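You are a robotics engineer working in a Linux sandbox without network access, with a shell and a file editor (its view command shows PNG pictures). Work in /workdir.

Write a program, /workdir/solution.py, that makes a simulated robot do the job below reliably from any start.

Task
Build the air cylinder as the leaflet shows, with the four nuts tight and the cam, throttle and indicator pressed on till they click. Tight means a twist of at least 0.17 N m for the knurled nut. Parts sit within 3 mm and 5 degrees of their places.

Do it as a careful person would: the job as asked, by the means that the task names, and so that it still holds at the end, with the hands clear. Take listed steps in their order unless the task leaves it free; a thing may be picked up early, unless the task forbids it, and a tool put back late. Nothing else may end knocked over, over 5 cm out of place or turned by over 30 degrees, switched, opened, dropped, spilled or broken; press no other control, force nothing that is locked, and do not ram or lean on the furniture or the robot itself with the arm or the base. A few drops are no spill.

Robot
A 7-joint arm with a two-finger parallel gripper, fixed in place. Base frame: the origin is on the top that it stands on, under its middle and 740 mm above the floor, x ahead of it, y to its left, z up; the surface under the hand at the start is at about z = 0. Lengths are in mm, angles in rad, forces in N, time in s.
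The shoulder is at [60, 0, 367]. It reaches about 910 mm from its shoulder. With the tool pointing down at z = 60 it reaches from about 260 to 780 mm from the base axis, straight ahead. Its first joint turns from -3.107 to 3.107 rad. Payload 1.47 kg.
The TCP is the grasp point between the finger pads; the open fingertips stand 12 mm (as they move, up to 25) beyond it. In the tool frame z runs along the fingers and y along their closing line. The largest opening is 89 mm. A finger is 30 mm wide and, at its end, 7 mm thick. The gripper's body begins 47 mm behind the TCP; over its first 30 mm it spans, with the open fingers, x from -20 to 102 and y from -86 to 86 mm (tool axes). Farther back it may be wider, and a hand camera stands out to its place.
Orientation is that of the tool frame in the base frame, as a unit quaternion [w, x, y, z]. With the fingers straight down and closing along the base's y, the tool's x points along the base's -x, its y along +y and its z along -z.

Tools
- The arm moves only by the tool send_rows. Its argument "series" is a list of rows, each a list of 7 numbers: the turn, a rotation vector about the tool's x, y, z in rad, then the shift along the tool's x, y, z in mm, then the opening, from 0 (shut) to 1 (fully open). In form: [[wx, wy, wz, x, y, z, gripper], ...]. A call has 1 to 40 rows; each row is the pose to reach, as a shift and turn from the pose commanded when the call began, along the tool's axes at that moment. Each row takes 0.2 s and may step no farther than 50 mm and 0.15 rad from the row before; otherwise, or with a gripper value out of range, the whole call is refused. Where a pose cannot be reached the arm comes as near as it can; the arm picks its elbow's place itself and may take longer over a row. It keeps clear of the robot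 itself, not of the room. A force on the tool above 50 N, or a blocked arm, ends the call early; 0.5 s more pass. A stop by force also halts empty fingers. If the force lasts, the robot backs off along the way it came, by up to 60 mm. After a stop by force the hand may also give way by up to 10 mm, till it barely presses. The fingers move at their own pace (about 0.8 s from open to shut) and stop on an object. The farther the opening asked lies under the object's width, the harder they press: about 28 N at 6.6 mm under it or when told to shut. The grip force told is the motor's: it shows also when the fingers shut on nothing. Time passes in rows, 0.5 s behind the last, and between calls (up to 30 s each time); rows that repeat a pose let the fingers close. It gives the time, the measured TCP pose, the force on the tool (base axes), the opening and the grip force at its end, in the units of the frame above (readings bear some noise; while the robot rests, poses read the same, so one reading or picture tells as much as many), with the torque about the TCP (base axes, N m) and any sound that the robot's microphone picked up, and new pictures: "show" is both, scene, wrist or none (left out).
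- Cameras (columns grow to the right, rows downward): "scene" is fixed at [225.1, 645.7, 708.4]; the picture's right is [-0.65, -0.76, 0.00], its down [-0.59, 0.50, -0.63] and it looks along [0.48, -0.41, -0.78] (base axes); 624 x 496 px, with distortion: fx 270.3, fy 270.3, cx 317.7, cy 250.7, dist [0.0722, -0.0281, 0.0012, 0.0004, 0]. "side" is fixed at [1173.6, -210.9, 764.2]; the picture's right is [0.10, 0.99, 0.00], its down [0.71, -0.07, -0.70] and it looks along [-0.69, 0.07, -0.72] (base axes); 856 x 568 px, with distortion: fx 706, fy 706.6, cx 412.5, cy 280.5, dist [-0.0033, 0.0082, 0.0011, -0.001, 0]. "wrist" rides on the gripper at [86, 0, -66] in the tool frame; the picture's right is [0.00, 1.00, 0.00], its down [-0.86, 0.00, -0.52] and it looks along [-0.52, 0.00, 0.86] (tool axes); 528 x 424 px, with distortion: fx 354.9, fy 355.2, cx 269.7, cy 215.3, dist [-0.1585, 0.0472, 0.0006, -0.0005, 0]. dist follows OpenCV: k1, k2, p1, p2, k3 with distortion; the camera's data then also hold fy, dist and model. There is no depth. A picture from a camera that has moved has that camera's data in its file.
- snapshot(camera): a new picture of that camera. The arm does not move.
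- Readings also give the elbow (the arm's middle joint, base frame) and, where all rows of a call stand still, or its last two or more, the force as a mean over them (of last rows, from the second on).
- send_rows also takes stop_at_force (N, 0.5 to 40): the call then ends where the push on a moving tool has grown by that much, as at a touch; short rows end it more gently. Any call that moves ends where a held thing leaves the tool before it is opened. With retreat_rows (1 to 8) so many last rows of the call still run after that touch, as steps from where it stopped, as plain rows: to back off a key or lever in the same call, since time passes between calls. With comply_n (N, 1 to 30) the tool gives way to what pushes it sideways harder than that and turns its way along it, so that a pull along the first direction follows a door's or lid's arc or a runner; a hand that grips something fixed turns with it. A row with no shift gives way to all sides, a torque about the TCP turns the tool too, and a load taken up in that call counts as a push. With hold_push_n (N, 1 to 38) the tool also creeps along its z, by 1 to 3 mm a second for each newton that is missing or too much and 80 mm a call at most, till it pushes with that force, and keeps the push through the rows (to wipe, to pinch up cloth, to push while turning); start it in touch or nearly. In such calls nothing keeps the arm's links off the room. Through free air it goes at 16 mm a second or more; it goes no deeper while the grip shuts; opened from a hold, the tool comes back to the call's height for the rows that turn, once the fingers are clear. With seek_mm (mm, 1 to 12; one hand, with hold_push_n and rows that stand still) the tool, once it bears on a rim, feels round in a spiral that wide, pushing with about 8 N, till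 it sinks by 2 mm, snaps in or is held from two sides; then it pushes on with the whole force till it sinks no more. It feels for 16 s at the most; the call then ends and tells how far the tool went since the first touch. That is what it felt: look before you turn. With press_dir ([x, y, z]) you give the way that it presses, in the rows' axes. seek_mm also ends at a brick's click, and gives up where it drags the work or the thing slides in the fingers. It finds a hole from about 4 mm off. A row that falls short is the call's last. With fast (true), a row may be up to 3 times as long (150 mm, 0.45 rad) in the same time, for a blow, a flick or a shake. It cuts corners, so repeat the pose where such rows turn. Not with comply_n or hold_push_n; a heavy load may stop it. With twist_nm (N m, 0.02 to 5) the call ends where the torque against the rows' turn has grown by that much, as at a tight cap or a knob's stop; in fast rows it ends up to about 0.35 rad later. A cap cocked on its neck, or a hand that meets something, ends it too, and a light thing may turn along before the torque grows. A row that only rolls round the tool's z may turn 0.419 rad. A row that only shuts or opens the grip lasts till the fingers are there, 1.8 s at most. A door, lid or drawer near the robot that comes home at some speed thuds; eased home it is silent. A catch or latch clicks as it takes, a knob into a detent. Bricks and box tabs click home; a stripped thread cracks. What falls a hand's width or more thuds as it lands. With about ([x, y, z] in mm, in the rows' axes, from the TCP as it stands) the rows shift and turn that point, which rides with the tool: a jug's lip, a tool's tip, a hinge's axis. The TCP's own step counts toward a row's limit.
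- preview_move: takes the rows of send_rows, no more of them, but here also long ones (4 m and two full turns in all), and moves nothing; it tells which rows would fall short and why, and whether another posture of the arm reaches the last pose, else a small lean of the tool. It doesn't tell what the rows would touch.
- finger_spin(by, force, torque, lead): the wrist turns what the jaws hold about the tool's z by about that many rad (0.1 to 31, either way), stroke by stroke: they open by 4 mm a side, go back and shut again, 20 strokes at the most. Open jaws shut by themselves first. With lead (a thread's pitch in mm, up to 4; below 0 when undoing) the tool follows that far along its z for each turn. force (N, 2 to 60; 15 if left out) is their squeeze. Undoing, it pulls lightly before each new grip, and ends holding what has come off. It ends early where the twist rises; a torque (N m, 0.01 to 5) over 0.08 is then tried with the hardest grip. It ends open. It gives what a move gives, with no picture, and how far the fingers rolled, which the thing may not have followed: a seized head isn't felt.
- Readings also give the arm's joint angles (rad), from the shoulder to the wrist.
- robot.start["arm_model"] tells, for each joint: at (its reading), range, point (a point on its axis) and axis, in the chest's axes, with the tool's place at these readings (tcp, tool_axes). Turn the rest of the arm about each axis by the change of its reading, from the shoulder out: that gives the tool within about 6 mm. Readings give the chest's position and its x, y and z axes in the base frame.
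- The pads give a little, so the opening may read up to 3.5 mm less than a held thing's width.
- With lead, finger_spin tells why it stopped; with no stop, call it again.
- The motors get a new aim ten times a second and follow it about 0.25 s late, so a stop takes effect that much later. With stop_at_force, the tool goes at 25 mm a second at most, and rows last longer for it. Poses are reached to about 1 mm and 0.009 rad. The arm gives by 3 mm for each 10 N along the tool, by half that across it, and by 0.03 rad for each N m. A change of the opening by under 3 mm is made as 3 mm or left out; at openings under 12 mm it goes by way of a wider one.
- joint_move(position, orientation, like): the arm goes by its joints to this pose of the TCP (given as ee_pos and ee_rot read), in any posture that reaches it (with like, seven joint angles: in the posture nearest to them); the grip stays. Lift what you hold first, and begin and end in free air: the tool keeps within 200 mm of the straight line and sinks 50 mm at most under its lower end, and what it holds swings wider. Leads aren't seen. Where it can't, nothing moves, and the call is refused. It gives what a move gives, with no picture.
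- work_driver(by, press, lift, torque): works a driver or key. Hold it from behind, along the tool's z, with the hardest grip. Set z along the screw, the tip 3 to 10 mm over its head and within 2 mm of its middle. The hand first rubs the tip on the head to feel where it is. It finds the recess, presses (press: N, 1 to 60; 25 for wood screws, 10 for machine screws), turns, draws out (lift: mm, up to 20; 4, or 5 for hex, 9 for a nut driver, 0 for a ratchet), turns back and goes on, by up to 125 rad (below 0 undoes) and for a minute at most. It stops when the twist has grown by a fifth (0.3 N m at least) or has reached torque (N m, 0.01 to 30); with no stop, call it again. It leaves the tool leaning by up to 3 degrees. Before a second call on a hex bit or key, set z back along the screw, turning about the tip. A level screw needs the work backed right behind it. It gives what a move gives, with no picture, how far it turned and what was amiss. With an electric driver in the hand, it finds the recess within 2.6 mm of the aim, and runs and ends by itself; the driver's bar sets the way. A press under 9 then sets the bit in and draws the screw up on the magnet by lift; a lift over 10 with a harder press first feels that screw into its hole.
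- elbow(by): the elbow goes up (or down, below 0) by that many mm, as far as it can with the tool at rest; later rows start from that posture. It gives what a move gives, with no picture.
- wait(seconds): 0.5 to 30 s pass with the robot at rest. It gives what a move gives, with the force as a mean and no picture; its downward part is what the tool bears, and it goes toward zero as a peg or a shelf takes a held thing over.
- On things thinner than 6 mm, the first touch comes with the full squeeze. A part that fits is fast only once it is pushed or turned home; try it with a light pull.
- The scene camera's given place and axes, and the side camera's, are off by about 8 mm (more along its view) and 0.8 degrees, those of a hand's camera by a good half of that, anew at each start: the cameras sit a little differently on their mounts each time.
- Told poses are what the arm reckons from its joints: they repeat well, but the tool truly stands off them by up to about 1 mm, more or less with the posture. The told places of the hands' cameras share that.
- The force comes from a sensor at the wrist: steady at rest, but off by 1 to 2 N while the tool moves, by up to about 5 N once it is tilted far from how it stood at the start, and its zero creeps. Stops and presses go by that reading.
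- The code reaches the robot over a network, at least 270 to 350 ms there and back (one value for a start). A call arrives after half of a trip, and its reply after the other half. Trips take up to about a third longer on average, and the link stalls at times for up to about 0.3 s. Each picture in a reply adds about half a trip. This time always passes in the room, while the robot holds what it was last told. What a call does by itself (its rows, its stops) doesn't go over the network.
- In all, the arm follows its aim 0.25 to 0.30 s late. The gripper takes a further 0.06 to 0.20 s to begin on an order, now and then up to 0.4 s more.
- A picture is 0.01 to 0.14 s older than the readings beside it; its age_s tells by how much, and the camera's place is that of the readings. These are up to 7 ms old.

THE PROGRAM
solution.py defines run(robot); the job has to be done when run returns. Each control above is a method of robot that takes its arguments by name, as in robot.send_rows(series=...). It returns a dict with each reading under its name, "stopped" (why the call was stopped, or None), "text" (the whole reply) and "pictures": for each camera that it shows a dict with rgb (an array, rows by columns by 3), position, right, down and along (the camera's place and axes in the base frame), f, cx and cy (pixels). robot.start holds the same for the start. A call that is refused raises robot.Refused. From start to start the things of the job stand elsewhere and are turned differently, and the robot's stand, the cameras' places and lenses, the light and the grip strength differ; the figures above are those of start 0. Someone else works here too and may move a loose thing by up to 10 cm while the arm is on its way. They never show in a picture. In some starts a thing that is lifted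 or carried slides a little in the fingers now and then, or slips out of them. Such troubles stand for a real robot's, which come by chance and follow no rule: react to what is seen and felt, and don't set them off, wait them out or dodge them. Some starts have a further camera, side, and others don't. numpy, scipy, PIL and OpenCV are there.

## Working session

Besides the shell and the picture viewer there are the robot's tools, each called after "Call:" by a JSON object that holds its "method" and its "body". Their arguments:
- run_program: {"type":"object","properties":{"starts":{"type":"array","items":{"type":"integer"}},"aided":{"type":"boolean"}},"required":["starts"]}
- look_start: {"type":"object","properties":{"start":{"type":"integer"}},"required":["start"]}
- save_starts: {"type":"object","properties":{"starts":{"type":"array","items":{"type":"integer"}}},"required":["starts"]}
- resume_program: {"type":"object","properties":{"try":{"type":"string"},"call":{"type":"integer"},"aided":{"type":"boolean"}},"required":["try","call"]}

Start 0 reads:
t: 0.0
ee_pos: [443.4, -133.7, 317.2]
ee_rot: [0.0, -0.002, 1.0, 0.0]
force: [0.0, 0.0, 0.0]
moment: [0.0, 0.0, 0.0]
finger_gap: 88.8
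grasp_force: 0.0
joint angles: [-1.862, -0.885, 1.206, 2.217, 0.822, 1.41, 2.135]
elbow: [169.2, 191.9, 567.1]
chest position: [0.0, -0.0, 367.0]
chest axes: [[1.0, 0.0004, 0.0], [-0.0004, 1.0, 0.0], [0.0, 0.0, 1.0]]
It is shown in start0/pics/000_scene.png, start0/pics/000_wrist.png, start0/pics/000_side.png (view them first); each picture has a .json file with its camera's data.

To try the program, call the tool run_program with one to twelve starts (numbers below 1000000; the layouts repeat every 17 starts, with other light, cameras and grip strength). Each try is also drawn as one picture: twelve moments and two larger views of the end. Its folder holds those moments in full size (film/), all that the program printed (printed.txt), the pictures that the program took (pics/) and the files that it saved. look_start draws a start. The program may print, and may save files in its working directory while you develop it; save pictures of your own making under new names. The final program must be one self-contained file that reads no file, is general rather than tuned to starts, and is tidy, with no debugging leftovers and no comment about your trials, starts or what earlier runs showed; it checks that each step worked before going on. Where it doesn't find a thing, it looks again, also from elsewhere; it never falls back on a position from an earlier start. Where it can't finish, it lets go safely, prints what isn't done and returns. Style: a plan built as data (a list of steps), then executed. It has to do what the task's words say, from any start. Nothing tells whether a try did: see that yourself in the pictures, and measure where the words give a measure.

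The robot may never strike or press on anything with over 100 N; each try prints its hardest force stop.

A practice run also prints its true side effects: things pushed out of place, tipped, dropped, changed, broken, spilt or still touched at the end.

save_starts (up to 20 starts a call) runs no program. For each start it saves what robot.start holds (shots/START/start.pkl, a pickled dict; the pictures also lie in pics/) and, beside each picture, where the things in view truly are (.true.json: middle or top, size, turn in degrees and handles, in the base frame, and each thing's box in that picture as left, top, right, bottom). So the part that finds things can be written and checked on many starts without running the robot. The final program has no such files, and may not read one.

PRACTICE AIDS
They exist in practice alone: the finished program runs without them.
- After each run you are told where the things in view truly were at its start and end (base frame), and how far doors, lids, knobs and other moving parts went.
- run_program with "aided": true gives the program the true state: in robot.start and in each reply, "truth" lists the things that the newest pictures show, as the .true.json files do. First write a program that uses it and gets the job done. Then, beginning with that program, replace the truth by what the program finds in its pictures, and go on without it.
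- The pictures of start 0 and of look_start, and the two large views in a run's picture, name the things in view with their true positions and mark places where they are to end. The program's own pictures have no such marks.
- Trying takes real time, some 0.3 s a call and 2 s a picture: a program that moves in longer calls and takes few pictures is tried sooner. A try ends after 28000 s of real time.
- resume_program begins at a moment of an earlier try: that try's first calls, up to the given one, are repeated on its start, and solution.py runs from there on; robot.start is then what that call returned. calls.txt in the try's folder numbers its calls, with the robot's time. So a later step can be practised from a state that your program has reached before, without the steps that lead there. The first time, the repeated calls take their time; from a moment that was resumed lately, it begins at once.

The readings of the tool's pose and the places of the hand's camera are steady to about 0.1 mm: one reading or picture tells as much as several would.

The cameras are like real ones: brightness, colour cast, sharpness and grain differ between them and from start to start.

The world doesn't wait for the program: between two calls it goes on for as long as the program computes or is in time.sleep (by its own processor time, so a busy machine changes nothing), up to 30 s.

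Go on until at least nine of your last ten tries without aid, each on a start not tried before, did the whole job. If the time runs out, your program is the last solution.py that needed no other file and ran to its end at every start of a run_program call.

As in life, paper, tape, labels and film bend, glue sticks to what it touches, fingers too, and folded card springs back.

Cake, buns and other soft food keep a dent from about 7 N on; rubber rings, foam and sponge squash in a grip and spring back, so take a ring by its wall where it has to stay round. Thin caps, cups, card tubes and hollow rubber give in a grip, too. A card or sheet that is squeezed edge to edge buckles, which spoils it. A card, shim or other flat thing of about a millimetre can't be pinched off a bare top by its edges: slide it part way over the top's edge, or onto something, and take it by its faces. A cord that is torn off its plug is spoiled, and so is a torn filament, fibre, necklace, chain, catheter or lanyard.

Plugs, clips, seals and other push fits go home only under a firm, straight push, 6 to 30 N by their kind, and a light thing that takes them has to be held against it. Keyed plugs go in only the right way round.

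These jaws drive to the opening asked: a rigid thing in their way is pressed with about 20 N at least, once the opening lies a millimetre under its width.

```bash
cd /workdir; ls -laR . | head -50; for f in start0/pics/*.json; do echo $f; cat $f; echo; done; nproc; free -g; python3 -c "import cv2, scipy, numpy, sys; print(cv2.__version__, scipy.__version__, numpy.__version__, sys.version)"; pip list 2>/dev/null
```

```text
.:
total 16
drwxr-xr-x  4 agent agent 4096 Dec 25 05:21 .
drwxr-xr-x 22 root  root  4096 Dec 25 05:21 ..
drwxr-xr-x  2 agent agent 4096 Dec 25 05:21 pics
drwxr-xr-x  3 agent agent 4096 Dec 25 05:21 start0

./pics:
total 8
drwxr-xr-x 2 agent agent 4096 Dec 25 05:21 .
drwxr-xr-x 4 agent agent 4096 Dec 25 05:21 ..

./start0:
total 12
drwxr-xr-x 3 agent agent 4096 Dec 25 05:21 .
drwxr-xr-x 4 agent agent 4096 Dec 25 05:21 ..
drwxr-xr-x 2 agent agent 4096 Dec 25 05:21 pics

./start0/pics:
total 1528
drwxr-xr-x 2 agent agent   4096 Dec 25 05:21 .
drwxr-xr-x 3 agent agent   4096 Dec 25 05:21 ..
-rw-r--r-- 1 agent agent    274 Jan  1  1970 000_scene.json
-rw-r--r-- 1 agent agent 513251 Jan  1  1970 000_scene.png
-rw-r--r-- 1 agent agent    273 Jan  1  1970 000_side.json
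-rw-r--r-- 1 agent agent 707952 Jan  1  1970 000_side.png
-rw-r--r-- 1 agent agent    272 Jan  1  1970 000_wrist.json
-rw-r--r-- 1 agent agent 318453 Jan  1  1970 000_wrist.png
start0/pics/000_scene.json
{"position": [225.1, 645.7, 708.4], "right": [-0.6512, -0.7589, 0.0], "down": [-0.5884, 0.5049, -0.6315], "along": [0.4793, -0.4112, -0.7754], "f": 270.3, "cx": 317.7, "cy": 250.7, "fy": 270.3, "dist": [0.0722, -0.0281, 0.0012, 0.0004, 0], "model": "radial", "age_s": 0.016}
start0/pics/000_side.json
{"position": [1173.6, -210.9, 764.2], "right": [0.1041, 0.9946, 0.0], "down": [0.7144, -0.0748, -0.6958], "along": [-0.692, 0.0724, -0.7183], "f": 706.0, "cx": 412.5, "cy": 280.5, "fy": 706.6, "dist": [-0.0033, 0.0082, 0.0011, -0.001, 0], "model": "radial", "age_s": 0.039}
start0/pics/000_wrist.json
{"position": [358.1, -135.4, 384.2], "right": [-0.0039, 1.0, 0.0019], "down": [0.8557, 0.0024, 0.5175], "along": [0.5175, 0.0036, -0.8557], "f": 354.9, "cx": 269.7, "cy": 215.3, "fy": 355.2, "dist": [-0.1585, 0.0472, 0.0006, -0.0005, 0], "model": "radial", "age_s": 0.021}
2
               total        used        free      shared  buff/cache   available
Mem:               3           0           3           0           0           3
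Swap:              0           0           0
4.12.0 1.16.1 2.3.5 3.13.15 (main, Aug  5 2026, 12:25:43) [GCC 15.3.0]
```

View /workdir/start0/pics/000_scene.png

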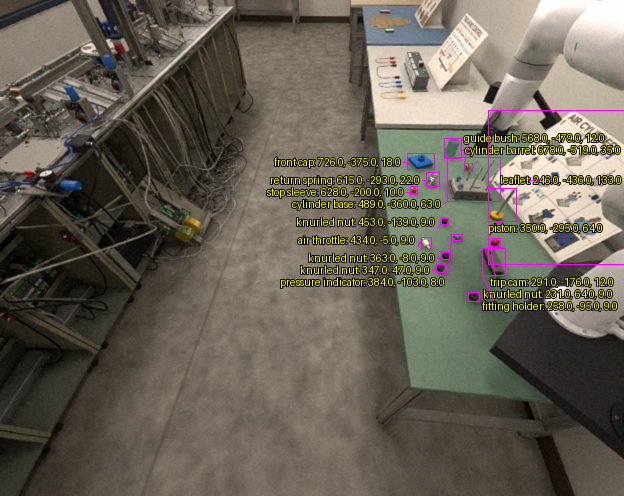

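View /workdir/start0/pics/000_wrist.png

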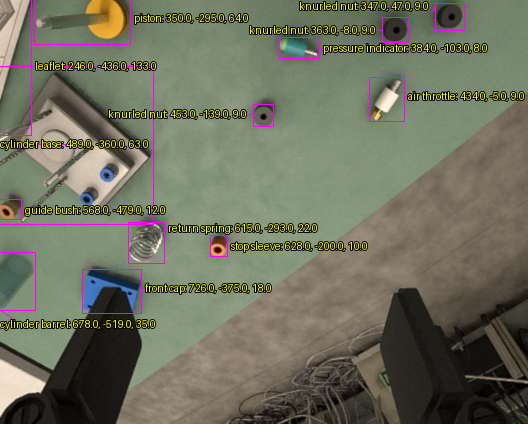

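View /workdir/start0/pics/000_side.png

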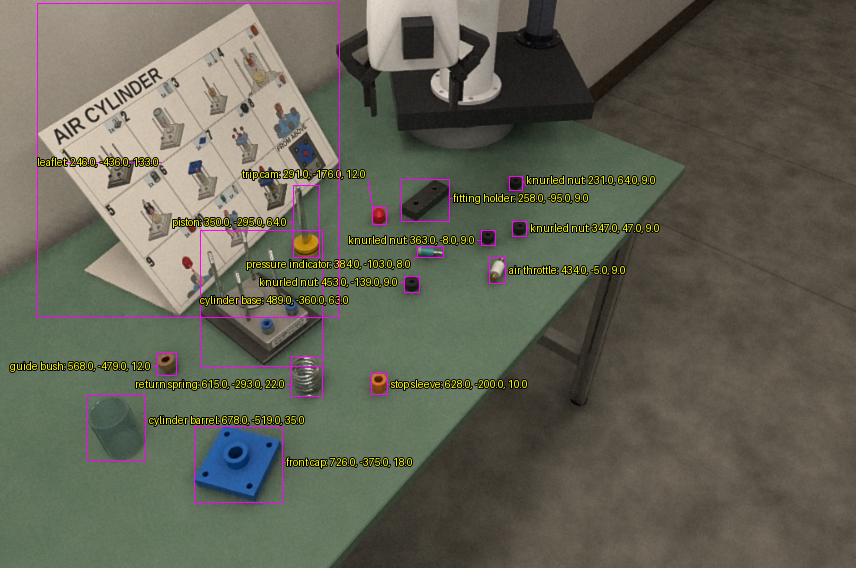

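Call:
{"method": "save_starts", "body": {"starts": [0,1,2,3,4,5,6,7,8,9,10,11,12,13,14,15,16]}}

```text
shots/0: start.pkl, pics/000_scene.true.json, pics/000_wrist.true.json, pics/000_side.true.json
shots/1: start.pkl, pics/000_scene.true.json, pics/000_wrist.true.json, pics/000_side.true.json
shots/2: start.pkl, pics/000_scene.true.json, pics/000_wrist.true.json, pics/000_side.true.json
shots/3: start.pkl, pics/000_scene.true.json, pics/000_wrist.true.json, pics/000_side.true.json
shots/4: start.pkl, pics/000_scene.true.json, pics/000_wrist.true.json, pics/000_side.true.json
shots/5: start.pkl, pics/000_scene.true.json, pics/000_wrist.true.json, pics/000_side.true.json
shots/6: start.pkl, pics/000_scene.true.json, pics/000_wrist.true.json, pics/000_side.true.json
shots/7: start.pkl, pics/000_scene.true.json, pics/000_wrist.true.json, pics/000_side.true.json
shots/8: start.pkl, pics/000_scene.true.json, pics/000_wrist.true.json, pics/000_side.true.json
shots/9: start.pkl, pics/000_scene.true.json, pics/000_wrist.true.json, pics/000_side.true.json
shots/10: start.pkl, pics/000_scene.true.json, pics/000_wrist.true.json, pics/000_side.true.json
shots/11: start.pkl, pics/000_scene.true.json, pics/000_wrist.true.json, pics/000_side.true.json
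shots/12: start.pkl, pics/000_scene.true.json, pics/000_wrist.true.json, pics/000_side.true.json
shots/13: start.pkl, pics/000_scene.true.json, pics/000_wrist.true.json, pics/000_side.true.json
shots/14: start.pkl, pics/000_scene.true.json, pics/000_wrist.true.json, pics/000_side.true.json
shots/15: start.pkl, pics/000_scene.true.json, pics/000_wrist.true.json, pics/000_side.true.json
shots/16: start.pkl, pics/000_scene.true.json, pics/000_wrist.true.json, pics/000_side.true.json
```

```bash
cd /workdir; ls -la shots/0 shots/0/pics; cat shots/0/pics/000_side.true.json; echo; python3 -c "
import pickle, numpy as np
d=pickle.load(open('shots/0/start.pkl','rb'))
for k,v in d.items():
    if k=='pictures':
        for c,p in v.items():
            print(c,{a:(b.shape if a=='rgb' else b) for a,b in p.items()})
    else: print(k,repr(v))
"
```

```text
shots/0:
total 3004
drwxr-xr-x  3 agent agent    4096 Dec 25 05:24 .
drwxr-xr-x 19 agent agent    4096 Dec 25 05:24 ..
drwxr-xr-x  2 agent agent    4096 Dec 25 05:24 pics
-rw-r--r--  1 agent agent 3062114 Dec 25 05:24 start.pkl

shots/0/pics:
total 1536
drwxr-xr-x 2 agent agent   4096 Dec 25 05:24 .
drwxr-xr-x 3 agent agent   4096 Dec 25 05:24 ..
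-rw-r--r-- 1 agent agent    274 Jan  1  1970 000_scene.json
-rw-r--r-- 1 agent agent 505058 Jan  1  1970 000_scene.png
-rw-r--r-- 1 agent agent   2701 Jan  1  1970 000_scene.true.json
-rw-r--r-- 1 agent agent    273 Jan  1  1970 000_side.json
-rw-r--r-- 1 agent agent 723341 Jan  1  1970 000_side.png
-rw-r--r-- 1 agent agent   2697 Jan  1  1970 000_side.true.json
-rw-r--r-- 1 agent agent    272 Jan  1  1970 000_wrist.json
-rw-r--r-- 1 agent agent 306398 Jan  1  1970 000_wrist.png
-rw-r--r-- 1 agent agent   2596 Jan  1  1970 000_wrist.true.json
{"time_s": 0.0, "things": [{"name": "cylinder base", "centre": [489.0, -360.0, 63.0], "size": [110.0, 140.0, 126.0], "yaw": 133.0, "tilt": 0, "foot_top_z": [0.0, 126.0], "box": [200, 230, 322, 366]}, {"name": "cylinder barrel", "centre": [678.0, -519.0, 35.0], "size": [47.0, 47.0, 70.0], "yaw": -114.0, "tilt": 0, "foot_top_z": [0.0, 70.0], "box": [87, 395, 145, 460]}, {"name": "piston", "centre": [350.0, -295.0, 64.0], "size": [39.0, 39.0, 128.0], "yaw": -42.0, "tilt": 0, "foot_top_z": [0.0, 128.0], "box": [293, 185, 319, 257]}, {"name": "stop sleeve", "centre": [628.0, -200.0, 10.0], "size": [20.0, 19.0, 20.0], "yaw": -99.0, "tilt": 0, "foot_top_z": [0.0, 20.0], "box": [371, 373, 387, 394]}, {"name": "return spring", "centre": [615.0, -293.0, 22.0], "size": [36.0, 36.0, 43.0], "yaw": -82.0, "tilt": 0, "foot_top_z": [0.0, 43.0], "box": [291, 356, 322, 396]}, {"name": "front cap", "centre": [726.0, -375.0, 18.0], "size": [76.0, 76.0, 35.0], "yaw": 68.0, "tilt": 0, "foot_top_z": [0.0, 35.0], "box": [194, 426, 282, 502]}, {"name": "guide bush", "centre": [568.0, -479.0, 12.0], "size": [22.0, 21.0, 24.0], "yaw": -132.0, "tilt": 0, "foot_top_z": [0.0, 24.0], "box": [157, 352, 176, 375]}, {"name": "knurled nut", "centre": [453.0, -139.0,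 9.0], "size": [22.0, 22.0, 17.0], "yaw": -21.0, "tilt": 0, "foot_top_z": [0.0, 17.0], "box": [404, 276, 419, 292]}, {"name": "knurled nut", "centre": [231.0, 64.0, 9.0], "size": [22.0, 22.0, 17.0], "yaw": -161.0, "tilt": 0, "foot_top_z": [0.0, 17.0], "box": [509, 176, 522, 190]}, {"name": "knurled nut", "centre": [347.0, 47.0, 9.0], "size": [22.0, 22.0, 17.0], "yaw": -86.0, "tilt": 0, "foot_top_z": [0.0, 17.0], "box": [512, 221, 526, 236]}, {"name": "knurled nut", "centre": [363.0, -8.0, 9.0], "size": [22.0, 22.0, 17.0], "yaw": 138.0, "tilt": 0, "foot_top_z": [0.0, 17.0], "box": [481, 230, 495, 245]}, {"name": "trip cam", "centre": [291.0, -176.0, 12.0], "size": [22.0, 22.0, 23.0], "yaw": 5.0, "tilt": 0, "foot_top_z": [0.0, 23.0], "box": [372, 207, 386, 224]}, {"name": "air throttle", "centre": [434.0, -5.0, 9.0], "size": [17.0, 17.0, 48.0], "yaw": -28.0, "tilt": 90, "foot_top_z": [0.0, 17.0], "box": [489, 257, 505, 283]}, {"name": "pressure indicator", "centre": [384.0, -103.0, 8.0], "size": [16.0, 16.0, 41.0], "yaw": -105.0, "tilt": 90, "foot_top_z": [0.0, 16.0], "box": [417, 246, 443, 257]}, {"name": "fitting holder", "centre": [258.0, -95.0, 9.0], "size": [90.0, 32.0, 18.0], "yaw": 135.0, "tilt": 0, "foot_top_z": [0.0, 18.0], "box": [401, 179, 449, 221]}, {"name": "leaflet", "centre": [246.0, -436.0, 133.0], "size": [420.0, 193.0, 265.0], "yaw": 145.0, "tilt": 0, "foot_top_z": [0.0, 265.0], "box": [37, 3, 339, 317]}]}
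stopped None
text 't: 0.0\nee_pos: [443.4, -133.7, 317.2]\nee_rot: [0.0, -0.002, 1.0, 0.0]\nforce: [0.0, 0.0, 0.0]\nmoment: [0.0, 0.0, 0.0]\nfinger_gap: 88.8\ngrasp_force: 0.0\njoint angles: [-1.862, -0.885, 1.206, 2.217, 0.822, 1.41, 2.135]\nelbow: [169.2, 191.9, 567.1]\nchest position: [0.0, -0.0, 367.0]\nchest axes: [[1.0, 0.0004, 0.0], [-0.0004, 1.0, 0.0], [0.0, 0.0, 1.0]]'
t 0.0
ee_pos [443.4, -133.7, 317.2]
ee_rot [0.0, -0.002, 1.0, 0.0]
force [0.0, 0.0, 0.0]
moment [0.0, 0.0, 0.0]
finger_gap 88.8
grasp_force 0.0
joint angles [-1.862, -0.885, 1.206, 2.217, 0.822, 1.41, 2.135]
elbow [169.2, 191.9, 567.1]
chest position [0.0, -0.0, 367.0]
chest axes [[1.0, 0.0004, 0.0], [-0.0004, 1.0, 0.0], [0.0, 0.0, 1.0]]
scene {'position': array([225.1, 645.7, 708.4]), 'right': array([-0.6512, -0.7589,  0.    ]), 'down': array([-0.5884,  0.5049, -0.6315]), 'along': array([ 0.4793, -0.4112, -0.7754]), 'f': 270.3, 'cx': 317.7, 'cy': 250.7, 'fy': 270.3, 'dist': array([ 0.0722, -0.0281,  0.0012,  0.0004,  0.    ]), 'model': 'radial', 'age_s': 0.016, 'rgb': (496, 624, 3)}
wrist {'position': array([ 358.1, -135.4,  384.2]), 'right': array([-0.0039,  1.    ,  0.0019]), 'down': array([0.8557, 0.0024, 0.5175]), 'along': array([ 0.5175,  0.0036, -0.8557]), 'f': 354.9, 'cx': 269.7, 'cy': 215.3, 'fy': 355.2, 'dist': array([-0.1585,  0.0472,  0.0006, -0.0005,  0.    ]), 'model': 'radial', 'age_s': 0.021, 'rgb': (424, 528, 3)}
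side {'position': array([1173.6, -210.9,  764.2]), 'right': array([0.1041, 0.9946, 0.    ]), 'down': array([ 0.7144, -0.0748, -0.6958]), 'along': array([-0.692 ,  0.0724, -0.7183]), 'f': 706.0, 'cx': 412.5, 'cy': 280.5, 'fy': 706.6, 'dist': array([-0.0033,  0.0082,  0.0011, -0.001 ,  0.    ]), 'model': 'radial', 'age_s': 0.039, 'rgb': (568, 856, 3)}
arm_model {'at': [-1.86157, -0.88541, 1.20655, 2.21622, 0.82275, 1.40988, 2.13489], 'range': [[-3.05433, 3.05433], [-2.02458, 2.05949], [-3.05433, 3.05433], [-0.05236, 3.15905], [-3.05433, 3.05433], [-1.65806, 3.10669], [-3.05433, 3.05433]], 'point': [[60.0, 0.0, 0.0], [60.0, 0.0, 0.0], [125.0, 217.3, 185.5], [168.6, 191.9, 200.0], [402.6, -70.0, 197.1], [402.6, -70.0, 197.1], [443.4, -134.1, 100.0]], 'axis': [[0.0, 0.0, 1.0], [0.958, -0.2867, 0.0], [0.222, 0.7416, 0.633], [0.5109, 0.4645, -0.7233], [0.5299, -0.8327, -0.1605], [0.8437, 0.5368, 0.0002], [0.0, 0.0004, -1.0]], 'slides': [False, False, False, False, False, False, False], 'tcp': [443.4, -134.0, -49.8], 'tool_axes': [[-1.0, -0.0025, 0.0], [-0.0025, 1.0, 0.0004], [0.0, 0.0004, -1.0]]}
```

```bash
cd /workdir; mkdir -p v; python3 -c "
from PIL import Image
ims=[Image.open(f'shots/{i}/pics/000_side.png') for i in range(17)]
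print([im.size for im in ims])
print([Image.open(f'shots/{i}/pics/000_scene.png').size for i in range(17)])
print([Image.open(f'shots/{i}/pics/000_wrist.png').size for i in range(17)])
im=ims[0].crop((30,0,350,330)).resize((1280,1320),Image.LANCZOS); im.save('v/a.png')
W=Image.new('RGB',(3*640,3*425))
for k in range(9): W.paste(ims[k].resize((640,425)),((k%3)*640,(k//3)*425))
W.save('v/b.png')
W=Image.new('RGB',(3*640,3*425))
for k in range(8): W.paste(ims[k+9].resize((640,425)),((k%3)*640,(k//3)*425))
W.save('v/c.png')
"
```

```text
[(856, 568), (856, 568), (856, 568), (856, 568), (856, 568), (856, 568), (856, 568), (856, 568), (856, 568), (856, 568), (856, 568), (856, 568), (856, 568), (856, 568), (856, 568), (856, 568), (856, 568)]
[(624, 496), (624, 496), (624, 496), (624, 496), (624, 496), (624, 496), (624, 496), (624, 496), (624, 496), (624, 496), (624, 496), (624, 496), (624, 496), (624, 496), (624, 496), (624, 496), (624, 496)]
[(528, 424), (528, 424), (528, 424), (528, 424), (528, 424), (528, 424), (528, 424), (528, 424), (528, 424), (528, 424), (528, 424), (528, 424), (528, 424), (528, 424), (528, 424), (528, 424), (528, 424)]
```

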